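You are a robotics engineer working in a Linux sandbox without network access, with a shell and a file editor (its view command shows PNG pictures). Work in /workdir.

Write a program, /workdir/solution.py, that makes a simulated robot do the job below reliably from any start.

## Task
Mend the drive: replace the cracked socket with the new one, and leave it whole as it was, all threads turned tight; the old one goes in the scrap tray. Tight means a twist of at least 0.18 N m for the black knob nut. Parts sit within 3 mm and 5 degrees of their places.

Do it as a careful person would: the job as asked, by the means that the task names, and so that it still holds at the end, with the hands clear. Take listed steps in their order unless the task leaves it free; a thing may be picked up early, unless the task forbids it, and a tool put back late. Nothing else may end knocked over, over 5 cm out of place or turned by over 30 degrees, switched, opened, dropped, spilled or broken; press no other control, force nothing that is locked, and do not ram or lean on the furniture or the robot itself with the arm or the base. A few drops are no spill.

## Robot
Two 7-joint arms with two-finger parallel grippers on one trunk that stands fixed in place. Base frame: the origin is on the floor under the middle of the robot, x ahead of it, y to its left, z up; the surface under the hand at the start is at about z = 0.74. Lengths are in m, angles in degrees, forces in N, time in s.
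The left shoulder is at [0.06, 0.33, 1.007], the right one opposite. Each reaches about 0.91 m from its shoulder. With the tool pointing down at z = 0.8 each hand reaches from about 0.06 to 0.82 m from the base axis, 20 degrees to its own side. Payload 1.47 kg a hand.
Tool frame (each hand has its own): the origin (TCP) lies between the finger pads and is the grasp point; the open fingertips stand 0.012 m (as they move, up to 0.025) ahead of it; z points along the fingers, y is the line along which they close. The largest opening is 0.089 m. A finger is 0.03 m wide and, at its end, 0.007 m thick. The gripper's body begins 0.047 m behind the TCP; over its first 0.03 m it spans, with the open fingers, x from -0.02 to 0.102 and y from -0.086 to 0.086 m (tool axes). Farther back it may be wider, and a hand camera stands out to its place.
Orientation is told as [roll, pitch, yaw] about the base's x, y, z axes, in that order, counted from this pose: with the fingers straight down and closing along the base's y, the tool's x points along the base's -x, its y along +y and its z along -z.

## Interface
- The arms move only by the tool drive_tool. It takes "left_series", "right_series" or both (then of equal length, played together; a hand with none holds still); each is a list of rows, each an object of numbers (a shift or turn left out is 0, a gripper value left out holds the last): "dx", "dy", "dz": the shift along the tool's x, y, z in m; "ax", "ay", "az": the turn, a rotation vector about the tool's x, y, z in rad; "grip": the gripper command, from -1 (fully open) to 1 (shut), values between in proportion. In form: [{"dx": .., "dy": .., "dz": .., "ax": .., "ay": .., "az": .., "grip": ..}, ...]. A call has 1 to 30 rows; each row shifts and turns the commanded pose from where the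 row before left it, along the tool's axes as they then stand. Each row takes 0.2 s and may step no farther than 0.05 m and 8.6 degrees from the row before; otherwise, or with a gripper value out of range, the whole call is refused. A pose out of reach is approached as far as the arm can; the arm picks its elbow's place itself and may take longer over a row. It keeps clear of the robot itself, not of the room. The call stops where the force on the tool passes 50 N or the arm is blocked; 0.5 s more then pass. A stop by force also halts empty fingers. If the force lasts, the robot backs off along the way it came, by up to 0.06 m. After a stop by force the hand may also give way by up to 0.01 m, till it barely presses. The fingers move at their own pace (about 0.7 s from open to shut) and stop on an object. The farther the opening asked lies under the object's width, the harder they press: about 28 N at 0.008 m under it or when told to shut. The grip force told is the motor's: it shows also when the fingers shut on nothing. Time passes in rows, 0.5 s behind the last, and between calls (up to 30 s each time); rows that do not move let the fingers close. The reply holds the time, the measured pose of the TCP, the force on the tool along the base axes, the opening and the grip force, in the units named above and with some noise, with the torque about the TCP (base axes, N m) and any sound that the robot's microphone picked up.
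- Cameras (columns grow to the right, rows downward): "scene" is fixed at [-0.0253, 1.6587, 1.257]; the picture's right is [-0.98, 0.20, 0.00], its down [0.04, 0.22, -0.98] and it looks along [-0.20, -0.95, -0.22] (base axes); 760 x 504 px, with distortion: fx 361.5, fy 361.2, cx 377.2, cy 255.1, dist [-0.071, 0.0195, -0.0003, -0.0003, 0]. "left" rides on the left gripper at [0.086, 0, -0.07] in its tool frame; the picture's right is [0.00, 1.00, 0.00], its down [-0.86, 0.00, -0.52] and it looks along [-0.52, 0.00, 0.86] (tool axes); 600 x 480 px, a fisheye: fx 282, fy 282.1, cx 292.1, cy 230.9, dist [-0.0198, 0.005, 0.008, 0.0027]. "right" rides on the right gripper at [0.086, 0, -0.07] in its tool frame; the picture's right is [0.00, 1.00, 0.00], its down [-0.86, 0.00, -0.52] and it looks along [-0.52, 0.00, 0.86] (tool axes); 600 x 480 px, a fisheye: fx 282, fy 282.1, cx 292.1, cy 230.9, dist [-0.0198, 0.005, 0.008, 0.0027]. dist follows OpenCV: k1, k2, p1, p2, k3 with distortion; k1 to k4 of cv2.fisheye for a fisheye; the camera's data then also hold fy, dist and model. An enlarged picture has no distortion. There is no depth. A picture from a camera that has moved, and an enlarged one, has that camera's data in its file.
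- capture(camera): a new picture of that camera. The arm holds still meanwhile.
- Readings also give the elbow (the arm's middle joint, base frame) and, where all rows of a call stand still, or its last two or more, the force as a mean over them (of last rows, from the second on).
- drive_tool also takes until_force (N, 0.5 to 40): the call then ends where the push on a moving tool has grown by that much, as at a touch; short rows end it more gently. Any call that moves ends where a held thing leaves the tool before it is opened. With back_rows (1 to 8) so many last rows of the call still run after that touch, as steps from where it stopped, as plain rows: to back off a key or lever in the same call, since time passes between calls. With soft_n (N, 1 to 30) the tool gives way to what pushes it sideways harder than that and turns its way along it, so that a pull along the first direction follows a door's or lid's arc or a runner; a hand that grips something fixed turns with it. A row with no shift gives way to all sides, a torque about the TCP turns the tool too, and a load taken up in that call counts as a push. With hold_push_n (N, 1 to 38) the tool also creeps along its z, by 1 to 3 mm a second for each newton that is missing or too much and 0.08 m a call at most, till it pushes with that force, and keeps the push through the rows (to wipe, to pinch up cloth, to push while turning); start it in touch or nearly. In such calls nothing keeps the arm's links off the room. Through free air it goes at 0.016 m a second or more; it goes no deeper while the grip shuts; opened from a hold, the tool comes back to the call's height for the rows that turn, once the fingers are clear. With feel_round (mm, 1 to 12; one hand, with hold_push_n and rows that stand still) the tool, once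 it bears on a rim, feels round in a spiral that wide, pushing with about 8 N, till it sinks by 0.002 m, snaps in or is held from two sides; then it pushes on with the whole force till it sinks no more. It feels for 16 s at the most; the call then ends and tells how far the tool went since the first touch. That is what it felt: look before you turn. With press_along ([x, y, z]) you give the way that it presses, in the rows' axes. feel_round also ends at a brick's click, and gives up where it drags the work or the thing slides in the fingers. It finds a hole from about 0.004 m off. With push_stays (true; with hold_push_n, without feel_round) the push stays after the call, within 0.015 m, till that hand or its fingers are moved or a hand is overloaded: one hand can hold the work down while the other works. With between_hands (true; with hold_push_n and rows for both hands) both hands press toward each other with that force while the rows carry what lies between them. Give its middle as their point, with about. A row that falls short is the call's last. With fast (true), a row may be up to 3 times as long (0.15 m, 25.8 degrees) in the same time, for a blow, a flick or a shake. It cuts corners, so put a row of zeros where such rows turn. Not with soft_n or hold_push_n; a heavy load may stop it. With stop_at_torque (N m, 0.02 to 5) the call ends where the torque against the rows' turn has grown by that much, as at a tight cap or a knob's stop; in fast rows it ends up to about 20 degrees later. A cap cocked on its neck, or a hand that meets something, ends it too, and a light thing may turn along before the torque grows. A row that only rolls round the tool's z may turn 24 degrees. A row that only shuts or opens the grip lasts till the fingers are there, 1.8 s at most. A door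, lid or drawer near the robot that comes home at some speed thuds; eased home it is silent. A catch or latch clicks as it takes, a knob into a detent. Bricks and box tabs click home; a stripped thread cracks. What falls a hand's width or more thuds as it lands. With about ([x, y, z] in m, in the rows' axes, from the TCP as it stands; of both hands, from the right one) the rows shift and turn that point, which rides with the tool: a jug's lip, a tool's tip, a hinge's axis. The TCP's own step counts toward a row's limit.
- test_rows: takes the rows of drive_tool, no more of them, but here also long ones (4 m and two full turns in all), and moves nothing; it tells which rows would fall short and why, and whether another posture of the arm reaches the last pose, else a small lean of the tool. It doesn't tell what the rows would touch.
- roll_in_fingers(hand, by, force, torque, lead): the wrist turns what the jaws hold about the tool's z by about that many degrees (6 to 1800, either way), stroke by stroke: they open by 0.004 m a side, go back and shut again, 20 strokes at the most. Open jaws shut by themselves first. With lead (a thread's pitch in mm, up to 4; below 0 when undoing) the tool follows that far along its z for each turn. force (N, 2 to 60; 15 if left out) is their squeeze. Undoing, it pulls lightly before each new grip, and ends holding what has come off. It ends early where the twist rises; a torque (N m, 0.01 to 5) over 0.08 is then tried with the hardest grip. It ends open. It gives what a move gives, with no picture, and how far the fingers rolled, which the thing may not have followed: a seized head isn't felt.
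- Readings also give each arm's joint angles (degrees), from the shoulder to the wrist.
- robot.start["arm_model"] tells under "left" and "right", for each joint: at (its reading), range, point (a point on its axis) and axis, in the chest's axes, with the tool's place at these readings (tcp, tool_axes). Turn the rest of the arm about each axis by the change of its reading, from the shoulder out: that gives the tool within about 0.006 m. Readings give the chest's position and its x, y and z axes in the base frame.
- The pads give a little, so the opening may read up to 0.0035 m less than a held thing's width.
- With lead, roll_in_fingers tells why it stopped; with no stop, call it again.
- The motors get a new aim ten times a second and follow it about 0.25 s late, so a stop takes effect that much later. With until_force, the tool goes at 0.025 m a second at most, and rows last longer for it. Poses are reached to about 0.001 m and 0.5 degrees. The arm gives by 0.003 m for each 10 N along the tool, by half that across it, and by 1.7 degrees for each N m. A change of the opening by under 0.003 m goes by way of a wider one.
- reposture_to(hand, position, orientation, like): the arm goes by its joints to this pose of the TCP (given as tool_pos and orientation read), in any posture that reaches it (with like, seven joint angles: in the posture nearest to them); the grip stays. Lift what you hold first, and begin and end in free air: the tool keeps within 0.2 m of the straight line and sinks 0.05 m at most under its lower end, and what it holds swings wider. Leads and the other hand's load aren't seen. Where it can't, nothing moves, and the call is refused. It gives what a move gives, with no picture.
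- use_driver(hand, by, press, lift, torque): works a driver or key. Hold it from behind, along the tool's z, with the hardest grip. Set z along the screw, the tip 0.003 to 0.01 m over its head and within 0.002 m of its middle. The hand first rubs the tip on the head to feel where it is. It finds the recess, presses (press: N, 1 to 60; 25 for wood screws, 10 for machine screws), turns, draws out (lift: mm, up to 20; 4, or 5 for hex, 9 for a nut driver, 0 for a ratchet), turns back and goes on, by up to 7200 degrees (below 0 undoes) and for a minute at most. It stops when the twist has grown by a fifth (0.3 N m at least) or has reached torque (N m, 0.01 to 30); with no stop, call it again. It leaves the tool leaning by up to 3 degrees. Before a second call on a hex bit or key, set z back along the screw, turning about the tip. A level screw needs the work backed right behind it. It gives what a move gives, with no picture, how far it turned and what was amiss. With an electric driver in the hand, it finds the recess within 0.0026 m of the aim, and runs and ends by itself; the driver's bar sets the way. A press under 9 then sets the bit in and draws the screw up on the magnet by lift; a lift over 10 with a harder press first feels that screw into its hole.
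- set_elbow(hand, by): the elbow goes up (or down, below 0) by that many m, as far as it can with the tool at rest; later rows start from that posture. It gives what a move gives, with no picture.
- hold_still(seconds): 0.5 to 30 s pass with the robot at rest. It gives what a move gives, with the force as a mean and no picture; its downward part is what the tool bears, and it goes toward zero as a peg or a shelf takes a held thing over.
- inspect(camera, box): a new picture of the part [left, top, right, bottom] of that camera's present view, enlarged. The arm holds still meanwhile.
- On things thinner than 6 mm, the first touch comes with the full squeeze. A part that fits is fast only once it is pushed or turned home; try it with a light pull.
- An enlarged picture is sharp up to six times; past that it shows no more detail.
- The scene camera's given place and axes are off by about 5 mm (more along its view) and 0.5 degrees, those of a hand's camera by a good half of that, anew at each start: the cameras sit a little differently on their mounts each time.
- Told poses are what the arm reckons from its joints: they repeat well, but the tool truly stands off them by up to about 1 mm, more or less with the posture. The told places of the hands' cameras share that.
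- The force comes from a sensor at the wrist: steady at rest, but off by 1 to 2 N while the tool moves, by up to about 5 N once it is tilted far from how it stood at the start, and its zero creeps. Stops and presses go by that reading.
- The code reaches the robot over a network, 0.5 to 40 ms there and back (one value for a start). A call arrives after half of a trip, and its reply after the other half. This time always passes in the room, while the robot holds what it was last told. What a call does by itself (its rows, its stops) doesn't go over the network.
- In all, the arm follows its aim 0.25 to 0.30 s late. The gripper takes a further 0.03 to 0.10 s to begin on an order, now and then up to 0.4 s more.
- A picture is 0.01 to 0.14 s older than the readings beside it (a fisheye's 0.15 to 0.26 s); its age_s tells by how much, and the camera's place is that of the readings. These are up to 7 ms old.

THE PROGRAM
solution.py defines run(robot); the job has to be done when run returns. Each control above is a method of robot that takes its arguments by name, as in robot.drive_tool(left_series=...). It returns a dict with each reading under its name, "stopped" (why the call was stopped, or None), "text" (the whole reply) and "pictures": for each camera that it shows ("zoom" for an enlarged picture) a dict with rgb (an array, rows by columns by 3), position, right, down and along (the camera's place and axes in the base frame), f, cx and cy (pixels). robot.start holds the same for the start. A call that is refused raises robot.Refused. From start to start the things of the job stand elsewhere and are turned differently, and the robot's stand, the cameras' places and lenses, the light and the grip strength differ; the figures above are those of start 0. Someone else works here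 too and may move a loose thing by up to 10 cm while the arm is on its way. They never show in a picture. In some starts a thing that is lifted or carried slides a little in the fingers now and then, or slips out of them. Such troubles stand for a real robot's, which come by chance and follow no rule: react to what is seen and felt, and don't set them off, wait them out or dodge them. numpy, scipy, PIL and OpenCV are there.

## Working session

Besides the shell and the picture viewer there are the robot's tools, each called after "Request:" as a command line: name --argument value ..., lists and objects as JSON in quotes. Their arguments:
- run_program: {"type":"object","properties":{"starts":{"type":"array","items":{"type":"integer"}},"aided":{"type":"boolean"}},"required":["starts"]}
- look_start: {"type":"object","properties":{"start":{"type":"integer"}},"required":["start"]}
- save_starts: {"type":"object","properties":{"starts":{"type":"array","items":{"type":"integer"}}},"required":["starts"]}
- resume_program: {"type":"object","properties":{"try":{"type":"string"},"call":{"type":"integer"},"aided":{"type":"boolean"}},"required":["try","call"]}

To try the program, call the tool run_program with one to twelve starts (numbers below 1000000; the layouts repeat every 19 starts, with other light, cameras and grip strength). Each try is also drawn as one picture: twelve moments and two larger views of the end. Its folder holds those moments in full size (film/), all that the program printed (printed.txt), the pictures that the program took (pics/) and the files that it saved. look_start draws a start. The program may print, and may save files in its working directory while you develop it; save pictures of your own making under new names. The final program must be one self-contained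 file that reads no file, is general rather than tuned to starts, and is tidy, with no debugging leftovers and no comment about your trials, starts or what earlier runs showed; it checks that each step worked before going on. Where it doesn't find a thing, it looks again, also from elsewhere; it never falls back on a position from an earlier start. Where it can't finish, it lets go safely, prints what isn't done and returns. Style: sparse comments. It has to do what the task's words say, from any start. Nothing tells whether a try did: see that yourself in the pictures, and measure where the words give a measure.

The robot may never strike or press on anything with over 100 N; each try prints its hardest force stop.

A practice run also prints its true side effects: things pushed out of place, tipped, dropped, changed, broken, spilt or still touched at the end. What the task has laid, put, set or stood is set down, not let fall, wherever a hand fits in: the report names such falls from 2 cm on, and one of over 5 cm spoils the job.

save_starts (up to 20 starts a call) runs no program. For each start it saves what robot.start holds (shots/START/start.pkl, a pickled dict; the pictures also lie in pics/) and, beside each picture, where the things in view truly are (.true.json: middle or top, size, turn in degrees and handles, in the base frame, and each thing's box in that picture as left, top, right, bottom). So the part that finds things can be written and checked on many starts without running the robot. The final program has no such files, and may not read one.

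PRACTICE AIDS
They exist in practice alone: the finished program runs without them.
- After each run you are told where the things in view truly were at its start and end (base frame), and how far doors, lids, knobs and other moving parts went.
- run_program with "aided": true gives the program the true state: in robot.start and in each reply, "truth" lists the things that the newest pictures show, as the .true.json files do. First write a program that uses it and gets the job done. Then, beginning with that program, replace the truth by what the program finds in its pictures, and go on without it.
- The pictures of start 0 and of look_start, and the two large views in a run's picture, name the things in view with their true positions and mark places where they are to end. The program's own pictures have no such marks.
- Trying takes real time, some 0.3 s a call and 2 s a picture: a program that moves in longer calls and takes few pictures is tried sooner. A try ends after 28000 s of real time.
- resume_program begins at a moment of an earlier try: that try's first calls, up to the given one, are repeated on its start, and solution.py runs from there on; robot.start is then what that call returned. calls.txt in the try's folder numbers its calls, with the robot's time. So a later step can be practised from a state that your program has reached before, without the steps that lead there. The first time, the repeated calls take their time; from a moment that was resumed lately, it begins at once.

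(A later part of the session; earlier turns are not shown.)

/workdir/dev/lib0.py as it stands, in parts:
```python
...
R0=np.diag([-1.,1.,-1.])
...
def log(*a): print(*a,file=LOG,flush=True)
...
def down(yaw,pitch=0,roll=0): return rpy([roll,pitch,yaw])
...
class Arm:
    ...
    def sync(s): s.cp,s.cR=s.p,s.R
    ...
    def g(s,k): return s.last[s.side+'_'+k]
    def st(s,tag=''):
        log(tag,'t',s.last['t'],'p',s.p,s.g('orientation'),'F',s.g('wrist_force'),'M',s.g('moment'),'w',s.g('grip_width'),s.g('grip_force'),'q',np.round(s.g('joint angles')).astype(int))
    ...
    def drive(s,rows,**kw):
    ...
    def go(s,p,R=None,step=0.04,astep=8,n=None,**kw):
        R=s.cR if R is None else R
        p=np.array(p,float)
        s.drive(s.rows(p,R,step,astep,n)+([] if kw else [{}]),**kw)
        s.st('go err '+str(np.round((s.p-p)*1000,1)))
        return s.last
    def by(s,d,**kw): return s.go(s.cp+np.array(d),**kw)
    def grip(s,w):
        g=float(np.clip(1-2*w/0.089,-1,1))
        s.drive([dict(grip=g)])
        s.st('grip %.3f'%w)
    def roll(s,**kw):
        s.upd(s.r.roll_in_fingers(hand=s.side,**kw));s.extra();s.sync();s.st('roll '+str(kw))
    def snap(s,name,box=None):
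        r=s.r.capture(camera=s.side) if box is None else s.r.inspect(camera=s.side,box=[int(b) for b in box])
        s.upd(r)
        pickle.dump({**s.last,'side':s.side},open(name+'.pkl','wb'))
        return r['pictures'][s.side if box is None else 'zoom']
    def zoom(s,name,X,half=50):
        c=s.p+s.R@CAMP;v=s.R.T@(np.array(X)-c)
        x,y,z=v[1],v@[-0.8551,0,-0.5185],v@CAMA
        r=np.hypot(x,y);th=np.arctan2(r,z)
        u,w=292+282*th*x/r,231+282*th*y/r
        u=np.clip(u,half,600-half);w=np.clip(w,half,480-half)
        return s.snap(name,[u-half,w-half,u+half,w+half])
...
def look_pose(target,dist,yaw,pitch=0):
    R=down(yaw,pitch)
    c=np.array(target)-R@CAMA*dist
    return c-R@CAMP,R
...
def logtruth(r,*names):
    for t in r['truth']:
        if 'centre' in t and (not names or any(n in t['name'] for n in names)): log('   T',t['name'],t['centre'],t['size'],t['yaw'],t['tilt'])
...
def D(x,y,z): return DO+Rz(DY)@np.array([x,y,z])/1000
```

View /tmp/m.png

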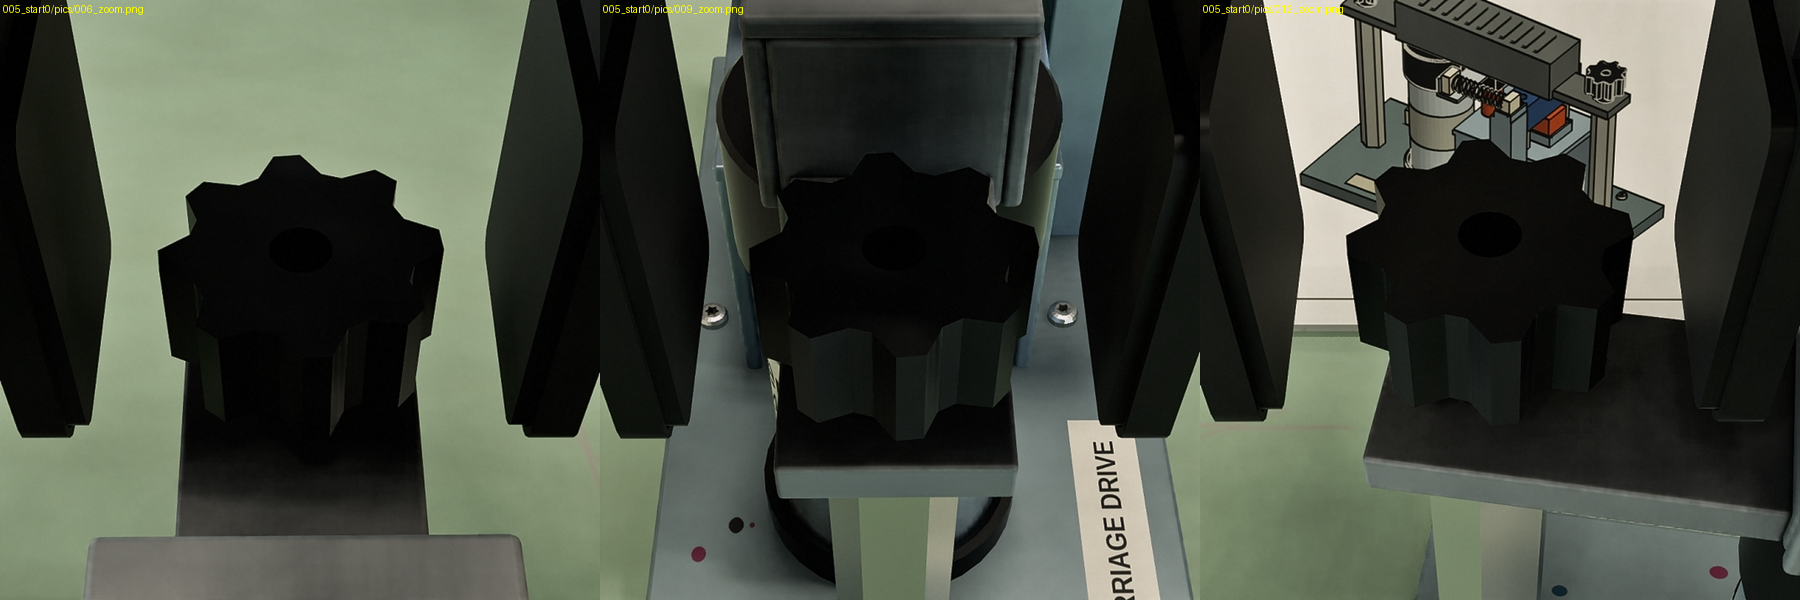

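```bash
cd /workdir; cat > dev/e3.py <<'EOF'
def run(robot):
    L=Arm(robot,'left');Rr=Arm(robot,'right')
    Rr.go([0.25,-0.45,1.1])
    L.last=Rr.last
    for k,(x,put) in enumerate([(-105,[0.40,0.45]),(105,[0.34,0.45])]):
        L.go(D(x,0,230),down(80))
        L.grip(0.038)
        L.go(D(x,0,134+25),step=0.01)
        for i in range(6):
            L.roll(by=-1800,lead=-1.0,force=30)
            L.zoom(f'n{k}_{i}',D(x,0,133),70);logtruth(L.last,'nut','frame')
            if L.g('grip_force')>5: break
        L.by([0,0,0.03],step=0.005)
        L.zoom(f'n{k}_up',L.p+[0,0,-0.03],70);logtruth(L.last,'nut')
        L.by([0,0,0.03])
        L.go([*put,0.95],down(80))
        L.go([*put,0.79])
        L.by([0,0,-0.03],step=0.001,until_force=3)
        L.grip(0.05)
        L.go([*put,0.95])
        L.snap(f'n{k}_put');logtruth(L.last,'nut')
EOF
cat dev/lib0.py dev/e3.py > solution.py
```

```text
(no output)
```

Request:
run_program --starts '[0]' --aided true

```text
start 0: the program ran to its end; ended at 215 s after 35 calls; force stops 0; side effects: none; picture: runs/006_start0/film.png
truly, at the start (base frame, m): drive frame middle [0.564, 0.118, 0.805], turned -100.0 degrees; new socket middle [0.359, 0.041, 0.752], turned -84.0 degrees; keeper block middle [0.562, 0.069, 0.846], turned -100.0 degrees; drive motor middle [0.56, 0.147, 0.816], turned -100.0 degrees; pulley guard middle [0.57, 0.117, 0.872], turned -100.0 degrees; tension spring pack middle [0.518, 0.098, 0.864], turned -100.0 degrees; black knob nut middle [0.587, 0.22, 0.873], turned -100.0 degrees; black knob nut middle [0.553, 0.013, 0.873], turned -100.0 degrees; cracked socket middle [0.565, 0.088, 0.828], turned -100.0 degrees; scrap tray top [0.458, -0.145, 0.744], turned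 -58.0 degrees; scrap tray middle [0.458, -0.145, 0.752], turned -60.0 degrees
truly, at the end (base frame, m): drive frame middle [0.564, 0.118, 0.805], turned -99.0 degrees; new socket middle [0.359, 0.041, 0.752], turned -84.0 degrees; keeper block middle [0.562, 0.069, 0.846], turned -99.0 degrees; drive motor middle [0.56, 0.147, 0.816], turned -99.0 degrees; pulley guard middle [0.57, 0.117, 0.872], turned -99.0 degrees; tension spring pack middle [0.518, 0.098, 0.864], turned -99.0 degrees; black knob nut middle [0.386, 0.454, 0.752], turned 77.0 degrees; black knob nut middle [0.553, 0.013, 0.873], turned -99.0 degrees; cracked socket middle [0.565, 0.088, 0.828], turned -99.0 degrees; scrap tray top [0.458, -0.145, 0.744], turned -58.0 degrees
```

```bash
cd /workdir; R=$(ls -d runs/* | tail -1); cut -c1-210 $R/log.txt; tail -1 $R/calls.txt
```

```text
go err [-0.3  0.  -0.1] t 2.6 p [ 0.2497 -0.45    1.0999] [0.1, 0.0, -0.1] F [0.2, 0.2, -0.1] M [-0.04, 0.02, 0.0] w 0.0888 0.1 q [  45  -70  -31  130  -32  114 -161]
go err [ 0.1 -0.2 -0.6] t 5.5 p [0.5874 0.2201 0.9694] [-0.1, 0.1, 79.9] F [-0.5, -0.2, -0.1] M [0.03, -0.07, 0.0] w 0.0888 0.0 q [  69   29  -70   99   28   72 -108]
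grip 0.038 t 6.6 p [0.5873 0.2202 0.9696] [-0.2, 0.1, 79.9] F [-0.5, -0.1, -0.2] M [0.02, -0.08, 0.0] w 0.0377 0.1 q [  69   29  -70   99   28   72 -108]
go err [-0.7  0.2 -0.6] t 9.0 p [0.5866 0.2205 0.8984] [0.0, 0.1, 79.9] F [-0.3, 0.0, 0.0] M [0.0, -0.05, 0.0] w 0.0377 0.1 q [  66   33  -65  106   33   63 -111]
    | fingers rolled: -1000.0
    | strokes: 6
roll {'by': -1800, 'lead': -1.0, 'force': 30} t 77.0 p [0.5879 0.2208 0.9016] [-0.6, 0.1, 0.1] F [-0.7, -0.1, 0.5] M [0.01, -0.1, 0.01] w 0.0448 0.1 q [ 64  30 -62 105  31  63 171]
   T drive frame [0.564, 0.118, 0.805] [0.254, 0.123, 0.13] -99.0 0
   T black knob nut [0.587, 0.22, 0.876] [0.03, 0.03, 0.02] 180.0 0
   T black knob nut [0.553, 0.013, 0.873] [0.03, 0.03, 0.02] -99.0 0
    | fingers rolled: -720.0
    | strokes: 5
roll {'by': -1800, 'lead': -1.0, 'force': 30} t 138.6 p [0.587  0.2205 0.9042] [0.0, 0.2, 0.9] F [-0.3, -0.4, -0.1] M [0.04, -0.05, 0.0] w 0.0448 0.1 q [ 60  27 -56 106  25  61 175]
   T drive frame [0.564, 0.118, 0.805] [0.254, 0.123, 0.13] -99.0 0
   T black knob nut [0.587, 0.22, 0.878] [0.03, 0.03, 0.02] 180.0 0
   T black knob nut [0.553, 0.013, 0.873] [0.03, 0.03, 0.02] -99.0 0
    | fingers rolled: -540.0
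    | strokes: 4
    | stopped: it has come off its thread and is still held
roll {'by': -1800, 'lead': -1.0, 'force': 30} t 183.9 p [0.5878 0.2211 0.911 ] [-0.1, 0.0, 1.4] F [-0.4, 0.2, 0.0] M [-0.05, -0.06, 0.01] w 0.03 27.8 q [ 61  27 -57 105  26  62 176]
   T drive frame [0.564, 0.118, 0.805] [0.254, 0.123, 0.13] -99.0 0
   T black knob nut [0.587, 0.221, 0.885] [0.03, 0.03, 0.02] 0.0 0
   T black knob nut [0.553, 0.013, 0.873] [0.03, 0.03, 0.02] -99.0 0
go err [-0.2  0.3 -0. ] t 186.1 p [0.5876 0.2214 0.941 ] [-0.1, 0.0, 1.4] F [-0.8, 0.0, 0.0] M [-0.01, -0.12, 0.0] w 0.03 27.3 q [ 64  27 -62 102  26  67 176]
   T black knob nut [0.587, 0.221, 0.915] [0.03, 0.03, 0.02] 0.0 0
   T black knob nut [0.553, 0.013, 0.873] [0.03, 0.03, 0.02] -99.0 0
go err [-0.5  0.   0.3] t 187.0 p [0.5873 0.2211 0.9713] [-0.1, 0.0, 1.4] F [-0.5, 0.2, 0.1] M [-0.05, -0.09, 0.01] w 0.03 28.3 q [ 67  27 -67  99  26  72 175]
go err [-0.2 -0.3 -0.3] t 189.8 p [0.3998 0.4497 0.9497] [-0.1, 0.1, 80.0] F [-0.6, -0.1, 0.3] M [0.0, -0.08, 0.0] w 0.03 27.7 q [  41  113 -136  131   78  139  175]
    | left hand out of reach, approached as far as the arm can: row 1 (row 1: joint 2, 7 at its end (1 is at the shoulder); short by 0.012 m and 0.0 degrees)
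go err [ -2.2   1.  139.2] t 190.5 p [0.3978 0.451  0.9292] [-0.2, 0.1, 79.5] F [-0.5, 0.0, 0.2] M [-0.02, -0.08, 0.01] w 0.03 28.2 q [  41  118 -135  133   82  141  175]
    | left hand out of reach, approached as far as the arm can: row 11 (row 11: joint 2, 7 at its end (1 is at the shoulder); short by 0.003 m and 0.0 degrees)
go err [ -3.8   2.5 159.5] t 193.9 p [0.3962 0.4525 0.9195] [0.1, 0.3, 79.2] F [-0.6, -0.1, 0.2] M [-0.01, -0.09, 0.0] w 0.03 27.8 q [  42  118 -133  134   83  140  175]
grip 0.050 t 194.9 p [0.3962 0.4525 0.9195] [0.1, 0.3, 79.2] F [-0.7, 0.0, 0.3] M [-0.01, -0.1, 0.0] w 0.05 0.0 q [  42  118 -133  134   83  140  175]
go err [ -3.1   3.6 160.1] t 196.6 p [0.3969 0.4536 1.1101] [0.1, 0.3, 79.3] F [-0.7, 0.3, 0.3] M [-0.05, -0.1, 0.0] w 0.05 0.0 q [  33   87 -146  106   63  142  171]
   T black knob nut [0.386, 0.454, 0.752] [0.03, 0.03, 0.02] 77.0 41
   T black knob nut [0.553, 0.013, 0.873] [0.03, 0.03, 0.02] -99.0 0
    | left hand out of reach, approached as far as the arm can: row 2 (row 2: the arm would meet the robot's body; short by 0.007 m and 0.0 degrees)
go err [-132.9  374.3  143.1] t 197.5 p [0.4198 0.3874 1.1131] [0.2, 0.0, 79.2] F [-0.4, 0.1, 0.3] M [-0.01, -0.08, -0.01] w 0.05 0.1 q [  30   93 -156  103   69  155  176]
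grip 0.038 t 198.5 p [0.4197 0.3876 1.113 ] [0.2, 0.4, 79.2] F [-0.6, 0.1, 0.2] M [-0.02, -0.09, 0.0] w 0.0381 0.0 q [  30   93 -156  103   69  155  175]
go err [-133.7  374.   142.2] t 200.8 p [0.419  0.3871 1.0412] [0.2, 0.5, 79.2] F [-0.7, 0.0, 0.2] M [-0.02, -0.11, 0.0] w 0.0381 0.0 q [  31  106 -155  115   74  155  175]
    | fingers rolled: 0.0
    | strokes: 0
    | stopped: the jaws are shut, and hold nothing
roll {'by': -1800, 'lead': -1.0, 'force': 30} t 201.9 p [0.419  0.3871 1.0412] [0.2, 0.5, 79.2] F [-0.7, -0.2, -0.1] M [0.01, -0.11, 0.0] w 0.0 22.5 q [  31  106 -155  115   74  155  175]
   T drive frame [0.564, 0.118, 0.805] [0.254, 0.123, 0.13] -99.0 0
   T black knob nut [0.386, 0.454, 0.752] [0.03, 0.03, 0.02] 77.0 41
   T black knob nut [0.553, 0.013, 0.873] [0.03, 0.03, 0.02] -99.0 0
go err [0.  0.1 0.5] t 204.1 p [0.419  0.3872 1.0717] [0.2, 0.5, 79.2] F [-0.7, 0.1, 0.1] M [-0.02, -0.11, 0.0] w 0.0 22.7 q [  31  101 -156  110   71  155  175]
   T black knob nut [0.386, 0.454, 0.752] [0.03, 0.03, 0.02] 77.0 41
   T black knob nut [0.553, 0.013, 0.873] [0.03, 0.03, 0.02] -99.0 0
go err [-0.1  0.1  0.7] t 205.0 p [0.4189 0.3872 1.1019] [0.2, 0.5, 79.2] F [-0.7, 0.1, 0.2] M [-0.02, -0.1, 0.01] w 0.0 22.8 q [  30   95 -156  105   70  155  175]
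go err [-0.5  0.3  0.8] t 206.8 p [0.3395 0.4503 0.9508] [-0.2, 0.0, 80.3] F [-0.4, 0.2, 0.4] M [-0.05, -0.07, 0.0] w 0.0 22.7 q [  44  113 -136  139   69  137  166]
    | left hand out of reach, approached as far as the arm can: row 4 (row 4: joint 2, 7 at its end (1 is at the shoulder); short by 0.033 m and 0.0 degrees)
go err [-0.7  1.2 65.1] t 208.1 p [0.3393 0.4512 0.8551] [0.1, 0.3, 79.7] F [-0.6, -0.1, 0.4] M [0.0, -0.09, 0.0] w 0.0 22.8 q [  62  117 -116  150   83  126  175]
    | left hand out of reach, approached as far as the arm can: row 13 (row 13: joint 2, 7 at its end (1 is at the shoulder); short by 0.003 m and 1.0 degrees)
go err [-1.6  3.7 83.5] t 211.9 p [0.3384 0.4537 0.8435] [0.0, 0.3, 79.2] F [-0.6, -0.1, 0.4] M [0.0, -0.1, 0.01] w 0.0 22.4 q [  63  118 -113  151   85  126  175]
grip 0.050 t 213.1 p [0.3384 0.4536 0.8435] [0.0, 0.3, 79.2] F [-0.9, -0.1, 0.1] M [0.0, -0.14, 0.01] w 0.0496 0.1 q [  63  118 -113  151   85  126  175]
go err [-2.1  4.4 83.6] t 214.8 p [0.3379 0.4544 1.0336] [0.0, 0.3, 79.2] F [-0.7, 0.0, 0.3] M [-0.02, -0.11, 0.01] w 0.0496 0.1 q [  48   92 -139  128   56  128  168]
   T black knob nut [0.386, 0.454, 0.752] [0.03, 0.03, 0.02] 77.0 41
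   T black knob nut [0.553, 0.013, 0.873] [0.03, 0.03, 0.02] -99.0 0
35 214.8 s capture
```

```bash
cd /workdir; cat >> dev/lib0.py <<'EOF'
def yaw_of(R):
    M=R@R0.T
    return np.degrees(np.arctan2(M[1,0]-M[0,1],M[0,0]+M[1,1]))
def cyaw(A):
    sy=0.33 if A.side=='left' else -0.33
    az=np.degrees(np.arctan2(A.cp[1]-sy,A.cp[0]-0.06));q7=A.g('joint angles')[6]
    g=q7+180+az if A.side=='left' else az-180-q7
    y=yaw_of(A.cR)
    return y+360*np.round((g-y)/360)
def goy(A,p,yaw,tilt=None,step=0.045,astep=8.3,**kw):
    p=np.array(p,float);y0=cyaw(A)
    t0=Rot.from_matrix(A.cR@down(y0).T).as_rotvec();t1=np.zeros(3) if tilt is None else np.array(tilt)
    n=max(1,int(np.ceil(max(np.linalg.norm(p-A.cp)/step,np.hypot(yaw-y0,np.degrees(np.linalg.norm(t1-t0)))/astep))))
    rows=[];pp,RR=A.cp,A.cR
    for i in range(1,n+1):
        u=i/n;pi=A.cp+(p-A.cp)*u;Ri=Rot.from_rotvec(t0+(t1-t0)*u).as_matrix()@down(y0+(yaw-y0)*u)
        d=RR.T@(pi-pp);a=Rot.from_matrix(RR.T@Ri).as_rotvec()
        rows.append(dict(zip(('dx','dy','dz','ax','ay','az'),map(float,[*d,*a]))));pp,RR=pi,Ri
    A.drive(rows+[{}],**kw);A.st('goy err '+str(np.round((A.p-p)*1000,1)))
def look(A,name,X,dist,yaw,pitch=0,half=50):
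    p,R=look_pose(X,dist,yaw,pitch)
    goy(A,p,yaw,Rot.from_matrix(R@down(yaw).T).as_rotvec())
    A.drive([{}]);A.zoom(name,X,half)
def G(w): return float(np.clip(1-2*w/0.089,-1,1))
def undo(A,wopen=0.037):
    for i in range(20):
        rows=[] if i==0 else [dict(dz=0.0015),dict(grip=G(wopen))]+[dict(az=np.pi/8)]*8+[{}]
        rows+=[dict(grip=G(0.02))]+[dict(az=-np.pi/8)]*8+[dict(dz=-0.002),{},{}]
        A.drive(rows);A.st('undo %d'%i);log(A.g('mean force'))
        if i==0: f0=None
        if A.g('mean force')[2]>-1.8: return
EOF
cat > dev/e4.py <<'EOF'
def run(robot):
    L=Arm(robot,'left');Rr=Arm(robot,'right')
    Rr.go([0.25,-0.45,1.1])
    L.last=Rr.last
    for k,(x,put) in enumerate([(-105,[0.40,0.45]),(105,[0.34,0.45])]):
        goy(L,D(x,0,200),80)
        L.grip(0.037)
        L.go(D(x,0,133+25),step=0.01)
        undo(L)
        L.by([0,0,0.03],step=0.01)
        L.zoom(f'n{k}_up',L.p+[0,0,-0.03],70);logtruth(L.last,'nut','frame')
        L.by([0,0,0.03])
        goy(L,[*put,0.95],180)
        L.go([*put,0.785])
        L.by([0,0,-0.02],step=0.002,until_force=3)
        L.grip(0.05)
        L.go([*put,0.95])
        L.snap(f'n{k}_put');logtruth(L.last,'nut')
EOF
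cat dev/lib0.py dev/e4.py > solution.py
```

```text
(no output)
```

Request:
run_program --starts '[0]' --aided true

```text
start 0: the program ran to its end; ended at 89 s after 34 calls; force stops 0; side effects: none; picture: runs/007_start0/film.png
truly, at the start (base frame, m): drive frame middle [0.564, 0.118, 0.805], turned -100.0 degrees; new socket middle [0.359, 0.041, 0.752], turned -84.0 degrees; keeper block middle [0.562, 0.069, 0.846], turned -100.0 degrees; drive motor middle [0.56, 0.147, 0.816], turned -100.0 degrees; pulley guard middle [0.57, 0.117, 0.872], turned -100.0 degrees; tension spring pack middle [0.518, 0.098, 0.864], turned -100.0 degrees; black knob nut middle [0.587, 0.22, 0.873], turned -100.0 degrees; black knob nut middle [0.553, 0.013, 0.873], turned -100.0 degrees; cracked socket middle [0.565, 0.088, 0.828], turned -100.0 degrees; scrap tray top [0.458, -0.145, 0.744], turned -58.0 degrees; scrap tray middle [0.458, -0.145, 0.752], turned -60.0 degrees
truly, at the end (base frame, m): drive frame middle [0.548, 0.193, 0.805], turned -86.0 degrees; new socket middle [0.359, 0.041, 0.752], turned -84.0 degrees; keeper block middle [0.558, 0.145, 0.846], turned -86.0 degrees; drive motor middle [0.536, 0.221, 0.816], turned -87.0 degrees; pulley guard middle [0.554, 0.193, 0.872], turned -86.0 degrees; tension spring pack middle [0.508, 0.162, 0.864], turned -86.0 degrees; black knob nut middle [0.546, 0.298, 0.877], turned -105.0 degrees; black knob nut middle [0.562, 0.089, 0.873], turned -86.0 degrees; cracked socket middle [0.556, 0.164, 0.828], turned -84.0 degrees; scrap tray top [0.458, -0.145, 0.744], turned -58.0 degrees
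```

```bash
cd /workdir; R=$(ls -d runs/* | tail -1); cut -c1-190 $R/log.txt; tail -1 $R/calls.txt
```

```text
go err [-0.2  0.2  0. ] t 2.6 p [ 0.2498 -0.4498  1.1   ] [0.1, 0.0, -0.1] F [0.2, 0.3, 0.0] M [-0.05, 0.02, 0.0] w 0.0888 0.1 q [  45  -70  -31  130  -32  114 -160]
goy err [ 0.2  0.  -0.2] t 5.3 p [0.5875 0.2203 0.9398] [0.1, -0.1, 80.2] F [-0.3, -0.2, -0.1] M [0.02, -0.05, 0.01] w 0.0888 0.0 q [  67   30  -67  102   30   68 -108]
grip 0.037 t 6.4 p [0.5876 0.2205 0.94  ] [0.1, -0.1, 80.2] F [-0.5, 0.0, -0.2] M [0.0, -0.08, 0.0] w 0.0366 0.1 q [  67   30  -67  102   30   68 -108]
go err [-0.3  0.3 -0.2] t 8.2 p [0.587  0.2206 0.8978] [0.1, -0.1, 80.2] F [-0.2, -0.2, 0.0] M [0.04, -0.03, 0.0] w 0.0366 0.1 q [  65   32  -63  106   32   63 -110]
undo 0 t 11.3 p [0.5873 0.2206 0.899 ] [0.2, -0.2, -100.1] F [-0.3, 0.4, -2.6] M [0.01, -0.06, 0.03] w 0.03 25.5 q [ 74  58 -88 103  60  81  55]
[0.06, 0.45, -2.33]
undo 1 t 17.2 p [0.5871 0.2207 0.8996] [0.1, 0.1, -99.8] F [0.2, 2.3, -2.1] M [0.05, -0.35, 0.0] w 0.03 25.6 q [ 74  59 -88 103  60  82  55]
[0.33, 2.44, -2.08]
undo 2 t 23.0 p [0.5871 0.2206 0.8996] [0.1, 0.2, -99.9] F [0.0, 0.7, -2.6] M [0.03, -0.08, 0.02] w 0.03 25.3 q [ 75  59 -88 103  60  82  55]
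[0.22, 1.06, -2.28]
undo 3 t 28.8 p [0.5875 0.2207 0.9004] [0.1, 0.0, -99.7] F [0.1, 0.9, -2.7] M [0.05, -0.11, 0.04] w 0.03 25.1 q [ 74  59 -88 103  60  82  55]
[0.3, 1.59, -2.28]
undo 4 t 35.1 p [0.5875 0.2206 0.9009] [0.1, -0.1, -100.0] F [-1.3, 0.0, -2.4] M [0.02, -0.27, 0.02] w 0.03 25.1 q [ 74  59 -88 102  60  82  55]
[-0.68, 0.31, -2.28]
undo 5 t 41.0 p [0.5874 0.2207 0.9015] [0.2, -0.1, -99.8] F [0.0, 2.4, -2.1] M [0.03, -0.21, 0.03] w 0.03 24.9 q [ 75  60 -89 102  60  82  54]
[0.35, 2.2, -2.01]
undo 6 t 46.8 p [0.5874 0.2208 0.9015] [0.2, 0.2, -99.6] F [0.3, 3.0, -2.4] M [0.05, -0.11, -0.02] w 0.03 25.0 q [ 75  60 -89 102  60  82  55]
[0.2, 3.25, -2.34]
undo 7 t 52.7 p [0.5873 0.2208 0.9026] [0.2, -0.1, -99.9] F [-0.9, 1.0, -1.8] M [0.01, -0.35, -0.03] w 0.03 24.7 q [ 74  60 -89 102  61  83  54]
[0.18, 2.29, -1.64]
go err [-1.9 -3.3 -3.9] t 54.2 p [0.5854 0.217  0.9296] [-0.8, -0.3, -100.3] F [-1.8, -3.4, -16.8] M [-0.02, -0.12, -0.02] w 0.03 24.9 q [ 74  57 -90 100  58  86  56]
   T drive frame [0.564, 0.123, 0.819] [0.254, 0.123, 0.13] -99.0 7
   T black knob nut [0.585, 0.217, 0.903] [0.03, 0.03, 0.02] -98.0 7
   T black knob nut [0.553, 0.011, 0.874] [0.03, 0.03, 0.02] -99.0 7
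go err [-0.3 -1.8 -1. ] t 55.2 p [0.587  0.2185 0.9625] [-0.4, -0.1, -100.1] F [-1.1, -1.2, -17.4] M [-0.01, -0.09, -0.02] w 0.03 25.1 q [ 74  57 -94  96  56  90  56]
    | stopped in row 5 (left hand): the held thing left the tool; the commanded pose is now the measured one
goy err [ 138.8 -162.7   21.7] t 56.5 p [0.5388 0.2873 0.9717] [0.8, 0.6, -121.7] F [-1.0, 2.1, 0.8] M [-0.21, -0.15, 0.02] w 0.02 0.1 q [  82   50 -100  111   50   83   28]
go err [-1.3 -2.7 -1.8] t 58.9 p [0.3987 0.4473 0.7832] [0.6, 0.3, -121.9] F [-0.4, -0.2, 0.1] M [0.01, -0.05, 0.01] w 0.02 0.1 q [ 72  49 -87 147  67  55  -8]
    | stopped in row 11 (left hand): the force on the tool changed by as much as was asked; the commanded pose now lies on the row's line, as far along as the tool got
go err [ 0.2 -3.   0.6] t 61.8 p [0.4002 0.447  0.7656] [0.6, 0.4, -121.9] F [-0.3, -0.1, 0.4] M [0.02, -0.07, 0.01] w 0.02 0.1 q [ 70  49 -83 146  70  53  -9]
grip 0.050 t 63.1 p [0.4002 0.447  0.7656] [0.6, 0.4, -121.9] F [-0.7, 0.0, 0.0] M [-0.01, -0.11, 0.0] w 0.05 0.0 q [ 70  49 -83 146  70  53  -9]
go err [-0.9 -0.3  0. ] t 64.8 p [0.3991 0.4497 0.95  ] [0.6, 0.4, -121.8] F [-0.7, 0.1, 0.2] M [-0.02, -0.1, 0.0] w 0.05 0.0 q [  85   52 -119  137   45   78    0]
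   T black knob nut [0.546, 0.298, 0.877] [0.03, 0.03, 0.02] -105.0 0
   T black knob nut [0.562, 0.089, 0.873] [0.03, 0.03, 0.02] -86.0 0
goy err [-0.1  0.2 -0.3] t 69.6 p [0.5526 0.0133 0.9397] [0.1, -0.1, 80.3] F [-0.9, -0.2, 0.2] M [0.02, -0.12, 0.01] w 0.05 0.1 q [ 79  41 -65  88  37  75 -90]
grip 0.037 t 70.5 p [0.5527 0.0134 0.9397] [0.1, -0.1, 80.3] F [-0.8, -0.2, 0.1] M [0.02, -0.11, 0.0] w 0.0366 0.1 q [ 79  41 -65  88  37  75 -90]
go err [-0.1  0.8  0.1] t 72.2 p [0.5526 0.0139 0.8981] [0.1, -0.1, 80.3] F [-0.6, -0.2, 0.3] M [0.02, -0.09, 0.01] w 0.0366 0.0 q [ 79  42 -62  92  39  70 -91]
undo 0 t 75.3 p [0.5527 0.0133 0.9003] [0.2, 0.0, -99.8] F [-0.5, 0.1, 0.4] M [-0.02, -0.08, 0.0] w 0.02 0.0 q [ 86  63 -85  90  62  85  79]
[-0.49, 0.0, 0.25]
go err [-0.1  0.5  0.2] t 76.9 p [0.5526 0.0136 0.9302] [0.2, 0.0, -99.9] F [-0.6, -0.1, 0.2] M [0.01, -0.09, -0.01] w 0.02 0.1 q [ 86  60 -86  87  60  88  80]
   T drive frame [0.548, 0.193, 0.805] [0.254, 0.123, 0.13] -86.0 0
   T black knob nut [0.546, 0.298, 0.877] [0.03, 0.03, 0.02] -105.0 0
   T black knob nut [0.562, 0.089, 0.873] [0.03, 0.03, 0.02] -86.0 0
go err [-0.3  1.3  0.5] t 77.8 p [0.5524 0.0144 0.9605] [0.2, 0.0, -99.8] F [-0.5, 0.1, 0.2] M [-0.01, -0.08, 0.01] w 0.02 0.1 q [ 85  58 -88  84  58  91  81]
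goy err [-2.   0.2 -0.5] t 80.9 p [0.338  0.4502 0.9495] [-0.1, -0.1, -179.8] F [-0.5, -0.4, 0.2] M [0.05, -0.08, 0.0] w 0.02 0.0 q [ 113   42 -142  148   26   69  -47]
go err [-1.5 -0.2 -0.3] t 82.6 p [0.3385 0.4498 0.7847] [-0.1, -0.1, -179.8] F [-0.2, 0.1, 0.2] M [-0.01, -0.04, 0.0] w 0.02 0.0 q [ 103   15 -120  162   28   29  -43]
    | stopped in row 11 (left hand): the force on the tool changed by as much as was asked; the commanded pose now lies on the row's line, as far along as the tool got
go err [-0.7 -0.1  0.3] t 85.8 p [0.3393 0.4499 0.7653] [-0.1, 0.0, -179.8] F [-0.7, -0.2, 0.2] M [0.03, -0.11, 0.0] w 0.02 0.0 q [  96    9 -114  162   21   23  -38]
grip 0.050 t 86.9 p [0.3393 0.4499 0.7653] [-0.1, 0.0, -179.8] F [-0.7, -0.2, 0.2] M [0.03, -0.11, 0.01] w 0.05 0.1 q [  96    9 -114  162   21   23  -38]
go err [-1.5  0.1  0. ] t 88.6 p [0.3385 0.4501 0.95  ] [-0.1, 0.0, -179.8] F [-0.3, -0.2, 0.2] M [0.02, -0.04, 0.01] w 0.05 0.2 q [ 112   42 -141  148   27   70  -48]
   T black knob nut [0.546, 0.298, 0.877] [0.03, 0.03, 0.02] -105.0 0
   T black knob nut [0.562, 0.089, 0.873] [0.03, 0.03, 0.02] -86.0 0
34 88.6 s capture
```

```bash
cd /workdir; cat >> dev/lib0.py <<'EOF'
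def undo(A,wopen=0.037):
    f0=A.g('wrist_force')[2];z0=A.cp.copy()
    for i in range(20):
        rows=[] if i==0 else [dict(dz=0.0025),dict(grip=G(wopen))]+[dict(az=np.pi/8)]*8+[{}]
        rows+=[dict(grip=G(0.02))]+[dict(az=-np.pi/8)]*8+[dict(dz=-0.003),{},{}]
        A.drive(rows);log('undo',i,A.last['t'],A.p,A.g('mean force'),A.g('moment'),A.g('grip_width'))
        if A.g('mean force')[2]-f0>-1.5:
            p=A.cp.copy()
            A.by([0,0,0.012],step=0.002,until_force=4)
            if not A.last['stopped']: return
            A.go(p)
    raise Exception('undo')
EOF
cat dev/lib0.py dev/e4.py > solution.py
```

```text
(no output)
```

Request:
run_program --starts '[0]' --aided true

```text
start 0: the program ran to its end; ended at 178 s after 51 calls; force stops 0; side effects: none; picture: runs/008_start0/film.png
truly, at the start (base frame, m): drive frame middle [0.564, 0.118, 0.805], turned -100.0 degrees; new socket middle [0.359, 0.041, 0.752], turned -84.0 degrees; keeper block middle [0.562, 0.069, 0.846], turned -100.0 degrees; drive motor middle [0.56, 0.147, 0.816], turned -100.0 degrees; pulley guard middle [0.57, 0.117, 0.872], turned -100.0 degrees; tension spring pack middle [0.518, 0.098, 0.864], turned -100.0 degrees; black knob nut middle [0.587, 0.22, 0.873], turned -100.0 degrees; black knob nut middle [0.553, 0.013, 0.873], turned -100.0 degrees; cracked socket middle [0.565, 0.088, 0.828], turned -100.0 degrees; scrap tray top [0.458, -0.145, 0.744], turned -58.0 degrees; scrap tray middle [0.458, -0.145, 0.752], turned -60.0 degrees
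truly, at the end (base frame, m): drive frame middle [0.563, 0.118, 0.805], turned -100.0 degrees; new socket middle [0.359, 0.041, 0.752], turned -84.0 degrees; keeper block middle [0.561, 0.069, 0.846], turned -100.0 degrees; drive motor middle [0.559, 0.147, 0.816], turned -100.0 degrees; pulley guard middle [0.569, 0.117, 0.872], turned -100.0 degrees; tension spring pack middle [0.517, 0.098, 0.864], turned -100.0 degrees; black knob nut middle [0.4, 0.45, 0.75], turned -176.0 degrees; black knob nut middle [0.339, 0.45, 0.75], turned -173.0 degrees; cracked socket middle [0.564, 0.088, 0.828], turned -100.0 degrees; scrap tray top [0.458, -0.145, 0.744], turned -58.0 degrees
```

```bash
cd /workdir; R=$(ls -d runs/* | tail -1); cut -c1-170 $R/log.txt; tail -1 $R/calls.txt
```

```text
go err [-0.6  0.   0.1] t 2.6 p [ 0.2494 -0.45    1.1001] [0.1, 0.0, -0.1] F [0.1, 0.2, -0.1] M [-0.04, 0.01, 0.0] w 0.0888 0.1 q [  44  -70  -31  130  -32  114 -161]
goy err [ 0.6 -0.5  0.2] t 5.3 p [0.5879 0.2198 0.9402] [0.2, -0.3, 80.0] F [-0.3, 0.0, -0.1] M [0.01, -0.04, 0.0] w 0.0888 0.0 q [  67   30  -67  102   29   68 -108]
grip 0.037 t 6.4 p [0.5873 0.2204 0.9401] [0.2, 0.1, 80.0] F [-0.4, 0.0, -0.1] M [0.0, -0.07, 0.0] w 0.0366 0.0 q [  67   30  -66  102   29   68 -108]
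go err [ 0.3  0.2 -0.2] t 8.2 p [0.5876 0.2205 0.8978] [0.2, 0.1, 80.0] F [-0.4, -0.2, 0.0] M [0.03, -0.07, 0.0] w 0.0366 0.0 q [  66   33  -64  105   33   64 -110]
undo 0 11.3 [0.5874 0.2207 0.8987] [0.39, 0.71, -4.82] [0.06, -0.07, 0.03] 0.03
undo 1 17.1 [0.5874 0.2204 0.8993] [0.1, 0.65, -4.58] [0.01, -0.26, 0.03] 0.03
undo 2 23.2 [0.5874 0.2205 0.9001] [0.15, 0.56, -4.39] [0.08, -0.28, 0.03] 0.03
undo 3 29.1 [0.5873 0.2209 0.9003] [1.37, 3.44, -3.85] [0.05, -0.21, 0.01] 0.03
undo 4 35.4 [0.5873 0.221  0.9006] [1.79, 3.56, -4.72] [-0.01, -0.27, -0.02] 0.03
undo 5 41.2 [0.5871 0.221  0.9018] [1.2, 2.7, -3.07] [0.03, -0.17, 0.0] 0.03
undo 6 47.0 [0.5871 0.2208 0.9021] [0.23, 0.63, -4.03] [0.03, -0.14, 0.03] 0.03
undo 7 52.9 [0.5871 0.2212 0.9025] [1.04, 2.9, -3.54] [0.07, -0.36, -0.02] 0.03
undo 8 59.1 [0.587  0.2211 0.903 ] [1.57, 3.1, -3.52] [0.0, -0.16, 0.0] 0.03
undo 9 64.9 [0.5872 0.2209 0.9037] [1.35, 2.81, -3.69] [0.03, -0.33, 0.0] 0.03
undo 10 70.8 [0.5872 0.2208 0.9042] [1.88, 2.64, -3.78] [-0.01, -0.15, -0.02] 0.03
undo 11 76.6 [0.5871 0.2201 0.9064] [-0.69, -0.03, -0.1] [-0.03, -0.1, 0.01] 0.03
go err [-0.1  0.  -0. ] t 78.5 p [0.5872 0.2203 0.9185] [0.1, 0.0, -100.1] F [-0.7, 0.0, 0.2] M [0.0, -0.11, 0.01] w 0.03 24.5 q [ 74  59 -90 101  60  85  55]
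go err [-0.3 -0.4  0.1] t 80.0 p [0.587  0.2199 0.9486] [0.1, 0.0, -100.1] F [-0.4, -0.1, 0.1] M [0.01, -0.07, 0.0] w 0.03 25.0 q [ 74  57 -92  98  57  87  56]
   T drive frame [0.564, 0.118, 0.805] [0.254, 0.123, 0.13] -99.0 0
   T black knob nut [0.587, 0.22, 0.924] [0.03, 0.03, 0.02] -96.0 0
   T black knob nut [0.553, 0.013, 0.873] [0.03, 0.03, 0.02] -99.0 0
go err [0.3 0.  0.3] t 81.0 p [0.5876 0.2203 0.9788] [0.1, 0.0, -100.1] F [-0.5, -0.1, 0.0] M [0.01, -0.08, 0.0] w 0.03 24.9 q [ 74  56 -95  95  56  91  57]
goy err [ 0.   0.  -0.8] t 83.7 p [0.4    0.45   0.9492] [0.0, 0.1, -179.9] F [-0.4, 0.0, 0.0] M [0.0, -0.07, 0.0] w 0.03 25.2 q [  95   39 -124  138   34   70  -48]
go err [ 0.  -0.5  0.1] t 85.5 p [0.4    0.4495 0.7851] [-0.1, 0.1, -179.8] F [-0.5, -0.2, 0.1] M [0.03, -0.07, 0.0] w 0.03 24.7 q [ 70  23 -84 149  42  36 -49]
    | stopped in row 8 (left hand): the force on the tool changed by as much as was asked; the commanded pose now lies on the row's line, as far along as the tool got
go err [0.1 0.5 9.5] t 87.5 p [0.4001 0.4505 0.7745] [-0.1, 0.1, -179.8] F [-0.4, -0.4, 0.2] M [0.05, -0.06, 0.01] w 0.03 24.9 q [ 65  23 -79 149  43  34 -50]
grip 0.050 t 88.6 p [0.4001 0.4505 0.7744] [-0.1, 0.1, -179.8] F [-0.3, -0.2, 0.3] M [0.03, -0.05, 0.01] w 0.05 0.1 q [ 65  23 -79 149  43  34 -50]
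go err [-0.4 -0.3 -0.1] t 90.4 p [0.3996 0.4497 0.9499] [-0.1, 0.2, -179.8] F [-0.4, 0.0, 0.2] M [-0.01, -0.06, 0.01] w 0.05 0.0 q [  96   39 -124  138   33   70  -48]
   T black knob nut [0.4, 0.45, 0.75] [0.03, 0.03, 0.02] -176.0 0
   T black knob nut [0.553, 0.013, 0.873] [0.03, 0.03, 0.02] -99.0 0
goy err [-2.1 -0.6  0.4] t 93.7 p [0.5506 0.0125 0.9404] [0.3, 0.1, 79.8] F [-0.9, 0.0, 0.5] M [-0.01, -0.13, 0.0] w 0.05 0.0 q [ 77  38 -60  89  34  74 -88]
grip 0.037 t 94.7 p [0.5507 0.0129 0.9404] [0.3, 0.1, 79.9] F [-0.5, -0.1, 0.4] M [0.0, -0.08, 0.0] w 0.0366 0.0 q [ 77  38 -60  89  34  74 -88]
go err [-1.9 -0.   0. ] t 96.4 p [0.5508 0.0131 0.898 ] [0.3, 0.1, 79.9] F [-0.4, -0.2, 0.1] M [0.03, -0.06, 0.0] w 0.0366 0.2 q [ 77  40 -59  92  36  69 -90]
undo 0 99.5 [0.5525 0.0143 0.8992] [3.27, 1.86, -3.82] [-0.01, -0.4, 0.0] 0.03
undo 1 105.4 [0.5524 0.0147 0.8997] [3.23, 1.59, -3.38] [0.01, -0.31, 0.0] 0.03
undo 2 111.5 [0.5519 0.0145 0.8998] [2.81, 1.71, -3.38] [-0.03, -0.33, -0.01] 0.03
undo 3 117.3 [0.5515 0.0149 0.9007] [0.39, 2.43, -2.95] [0.02, -0.39, -0.02] 0.03
undo 4 123.2 [0.5514 0.0144 0.901 ] [0.92, 3.06, -2.87] [0.05, -0.36, 0.01] 0.03
undo 5 129.0 [0.5513 0.0143 0.9018] [1.07, 2.96, -2.47] [0.04, -0.38, -0.01] 0.03
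undo 6 134.8 [0.5513 0.0138 0.9027] [1.71, 2.06, -2.11] [0.01, -0.27, 0.02] 0.03
undo 7 140.9 [0.5513 0.0141 0.903 ] [1.33, 3.24, -2.32] [0.02, -0.33, -0.01] 0.03
undo 8 146.7 [0.5513 0.0136 0.9032] [1.75, 2.19, -2.37] [0.01, -0.4, -0.02] 0.0296
undo 9 152.5 [0.551  0.0135 0.9033] [1.06, 2.59, -3.18] [0.03, -0.31, -0.02] 0.0296
undo 10 158.4 [0.551  0.0143 0.904 ] [1.91, 3.61, -2.61] [0.06, -0.27, -0.01] 0.0296
undo 11 164.3 [0.551  0.0134 0.9062] [0.61, 2.49, -0.04] [0.02, -0.07, 0.0] 0.0296
go err [-2.1 -0.6  0.6] t 166.2 p [0.5506 0.0125 0.9191] [-0.3, -0.1, -100.5] F [-0.6, 0.0, 0.1] M [-0.01, -0.09, 0.01] w 0.0296 25.1 q [ 86  61 -86  88  61  87  79]
go err [-2. -1. -0.] t 167.8 p [0.5507 0.0121 0.9485] [-0.3, -0.1, -100.5] F [-0.7, 0.0, 0.2] M [-0.01, -0.11, 0.0] w 0.0296 24.6 q [ 85  58 -86  85  58  90  80]
   T drive frame [0.563, 0.118, 0.805] [0.254, 0.123, 0.13] -100.0 0
   T black knob nut [0.4, 0.45, 0.75] [0.03, 0.03, 0.02] -176.0 0
   T black knob nut [0.55, 0.011, 0.923] [0.03, 0.03, 0.02] -93.0 1
go err [-1.6  0.1  0.2] t 168.7 p [0.5511 0.0132 0.9787] [0.1, -0.1, -100.3] F [-0.7, -0.2, 0.1] M [0.01, -0.12, 0.0] w 0.0296 24.9 q [ 84  57 -89  82  57  93  81]
goy err [-0.8  0.2 -0.3] t 171.8 p [0.3392 0.4502 0.9497] [-0.2, -0.1, 179.7] F [-0.4, -0.3, 0.1] M [0.03, -0.07, 0.0] w 0.0296 24.8 q [ 114   41 -143  148   25   69  -46
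go err [-1.3 -0.2 -0.4] t 173.5 p [0.3387 0.4498 0.7846] [-0.1, -0.1, 179.7] F [-0.4, -0.2, 0.4] M [0.01, -0.07, 0.01] w 0.0296 24.8 q [ 104   15 -121  162   27   29  -42
    | stopped in row 8 (left hand): the force on the tool changed by as much as was asked; the commanded pose now lies on the row's line, as far along as the tool got
go err [-0.6 -0.3  9.9] t 175.6 p [0.3394 0.4497 0.7749] [-0.1, -0.1, 179.6] F [-1.2, -0.4, 2.0] M [-0.03, -0.14, 0.0] w 0.0296 24.8 q [ 101   12 -119  162   24   26  -40
grip 0.050 t 176.5 p [0.3394 0.4497 0.7749] [-0.1, -0.1, 179.6] F [-0.8, -0.1, 0.4] M [-0.01, -0.12, 0.0] w 0.0496 0.2 q [ 101   12 -119  162   24   26  -40]
go err [-0.1  0.7 -0.1] t 178.2 p [0.3399 0.4507 0.9499] [-0.1, 0.0, 179.6] F [-0.7, -0.1, 0.3] M [0.0, -0.1, 0.01] w 0.0496 0.1 q [ 112   42 -141  148   26   69  -47]
   T black knob nut [0.4, 0.45, 0.75] [0.03, 0.03, 0.02] -176.0 0
   T black knob nut [0.339, 0.45, 0.75] [0.03, 0.03, 0.02] -173.0 0
51 178.2 s capture
```

```bash
cd /workdir; cat >> dev/lib0.py <<'EOF'
DO=np.array([0.5692,0.1167,0.74]);DY=-99.6
def fix(A,p,yaw):
    A.sync();goy(A,p,yaw)
def views(A,name,X,specs,half=50):
    for i,(yaw,pitch,d) in enumerate(specs): look(A,f'{name}_{i}',X,d,yaw,pitch,half)
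def putdown(A,xy,yaw,zt,w=0.06,zc=0.98):
    goy(A,[*xy,zc],yaw);fix(A,[*xy,zt+0.01],yaw)
    A.by([0,0,-0.02],step=0.002,until_force=3)
    A.grip(w);A.by([0,0,0.06],step=0.02);A.go([*xy,zc])
EOF
cat > dev/e5.py <<'EOF'
def run(robot):
    L=Arm(robot,'left')
    goy(L,[0.45,0.2,1.0],100)
    views(L,'gA',D(0,0,110),[(30,0,.3),(80,0,.3),(140,0,.3),(200,0,.3),(260,0,.3),(320,0,.3)],130)
    views(L,'gstud',D(-105,0,125),[(260,0,.2),(80,0,.2)],50)
    goy(L,D(0,0,220),DY+180);L.grip(0.052)
    fix(L,D(0,0,128+24),DY+180)
    L.grip(0.0);L.snap('g_held')
    L.by([0,0,0.03],step=0.003,until_force=6);L.by([0,0,0.05]);L.snap('g_up');logtruth(L.last,'guard')
    putdown(L,[0.62,0.42],DY+180,0.74+0.035)
    L.snap('g_put');logtruth(L.last,'guard')
    goy(L,[0.5,0.2,1.0],100)
    views(L,'mA',D(0,-10,110),[(30,0,.22),(80,0,.22),(140,0,.22),(200,0,.22),(260,0,.22),(320,0,.22)],100)
    views(L,'sA',D(28,-48,124),[(350,0,.17),(260,0,.17),(170,0,.17),(80,0,.17),(20,-30,.17)],70)
    logtruth(L.last)
EOF
cat dev/lib0.py dev/e5.py > solution.py
```

```text
(no output)
```

Request:
resume_program --try "008_start0" --call 51 --aided true

```text
start 0: the program ran to its end; ended at 263 s after 74 calls; force stops 0; side effects: none; picture: runs/009_start0/film.png
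truly, at the start (base frame, m): drive frame middle [0.564, 0.118, 0.805], turned -100.0 degrees; new socket middle [0.359, 0.041, 0.752], turned -84.0 degrees; keeper block middle [0.562, 0.069, 0.846], turned -100.0 degrees; drive motor middle [0.56, 0.147, 0.816], turned -100.0 degrees; pulley guard middle [0.57, 0.117, 0.872], turned -100.0 degrees; tension spring pack middle [0.518, 0.098, 0.864], turned -100.0 degrees; black knob nut middle [0.587, 0.22, 0.873], turned -100.0 degrees; black knob nut middle [0.553, 0.013, 0.873], turned -100.0 degrees; cracked socket middle [0.565, 0.088, 0.828], turned -100.0 degrees; scrap tray top [0.458, -0.145, 0.744], turned -58.0 degrees; scrap tray middle [0.458, -0.145, 0.752], turned -60.0 degrees
truly, at the end (base frame, m): drive frame middle [0.563, 0.118, 0.805], turned -100.0 degrees; new socket middle [0.359, 0.041, 0.752], turned -84.0 degrees; keeper block middle [0.561, 0.069, 0.846], turned -100.0 degrees; drive motor middle [0.559, 0.147, 0.816], turned -100.0 degrees; pulley guard middle [0.62, 0.418, 0.754], turned -100.0 degrees; tension spring pack middle [0.517, 0.098, 0.864], turned -100.0 degrees; black knob nut middle [0.4, 0.45, 0.75], turned -176.0 degrees; black knob nut middle [0.339, 0.45, 0.75], turned -173.0 degrees; cracked socket middle [0.564, 0.088, 0.828], turned -100.0 degrees; scrap tray top [0.458, -0.145, 0.744], turned -58.0 degrees; drive leaflet middle [0.8, 0.12, 0.873], turned -91.0 degrees; scrap tray middle [0.458, -0.145, 0.752], turned -60.0 degrees
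```

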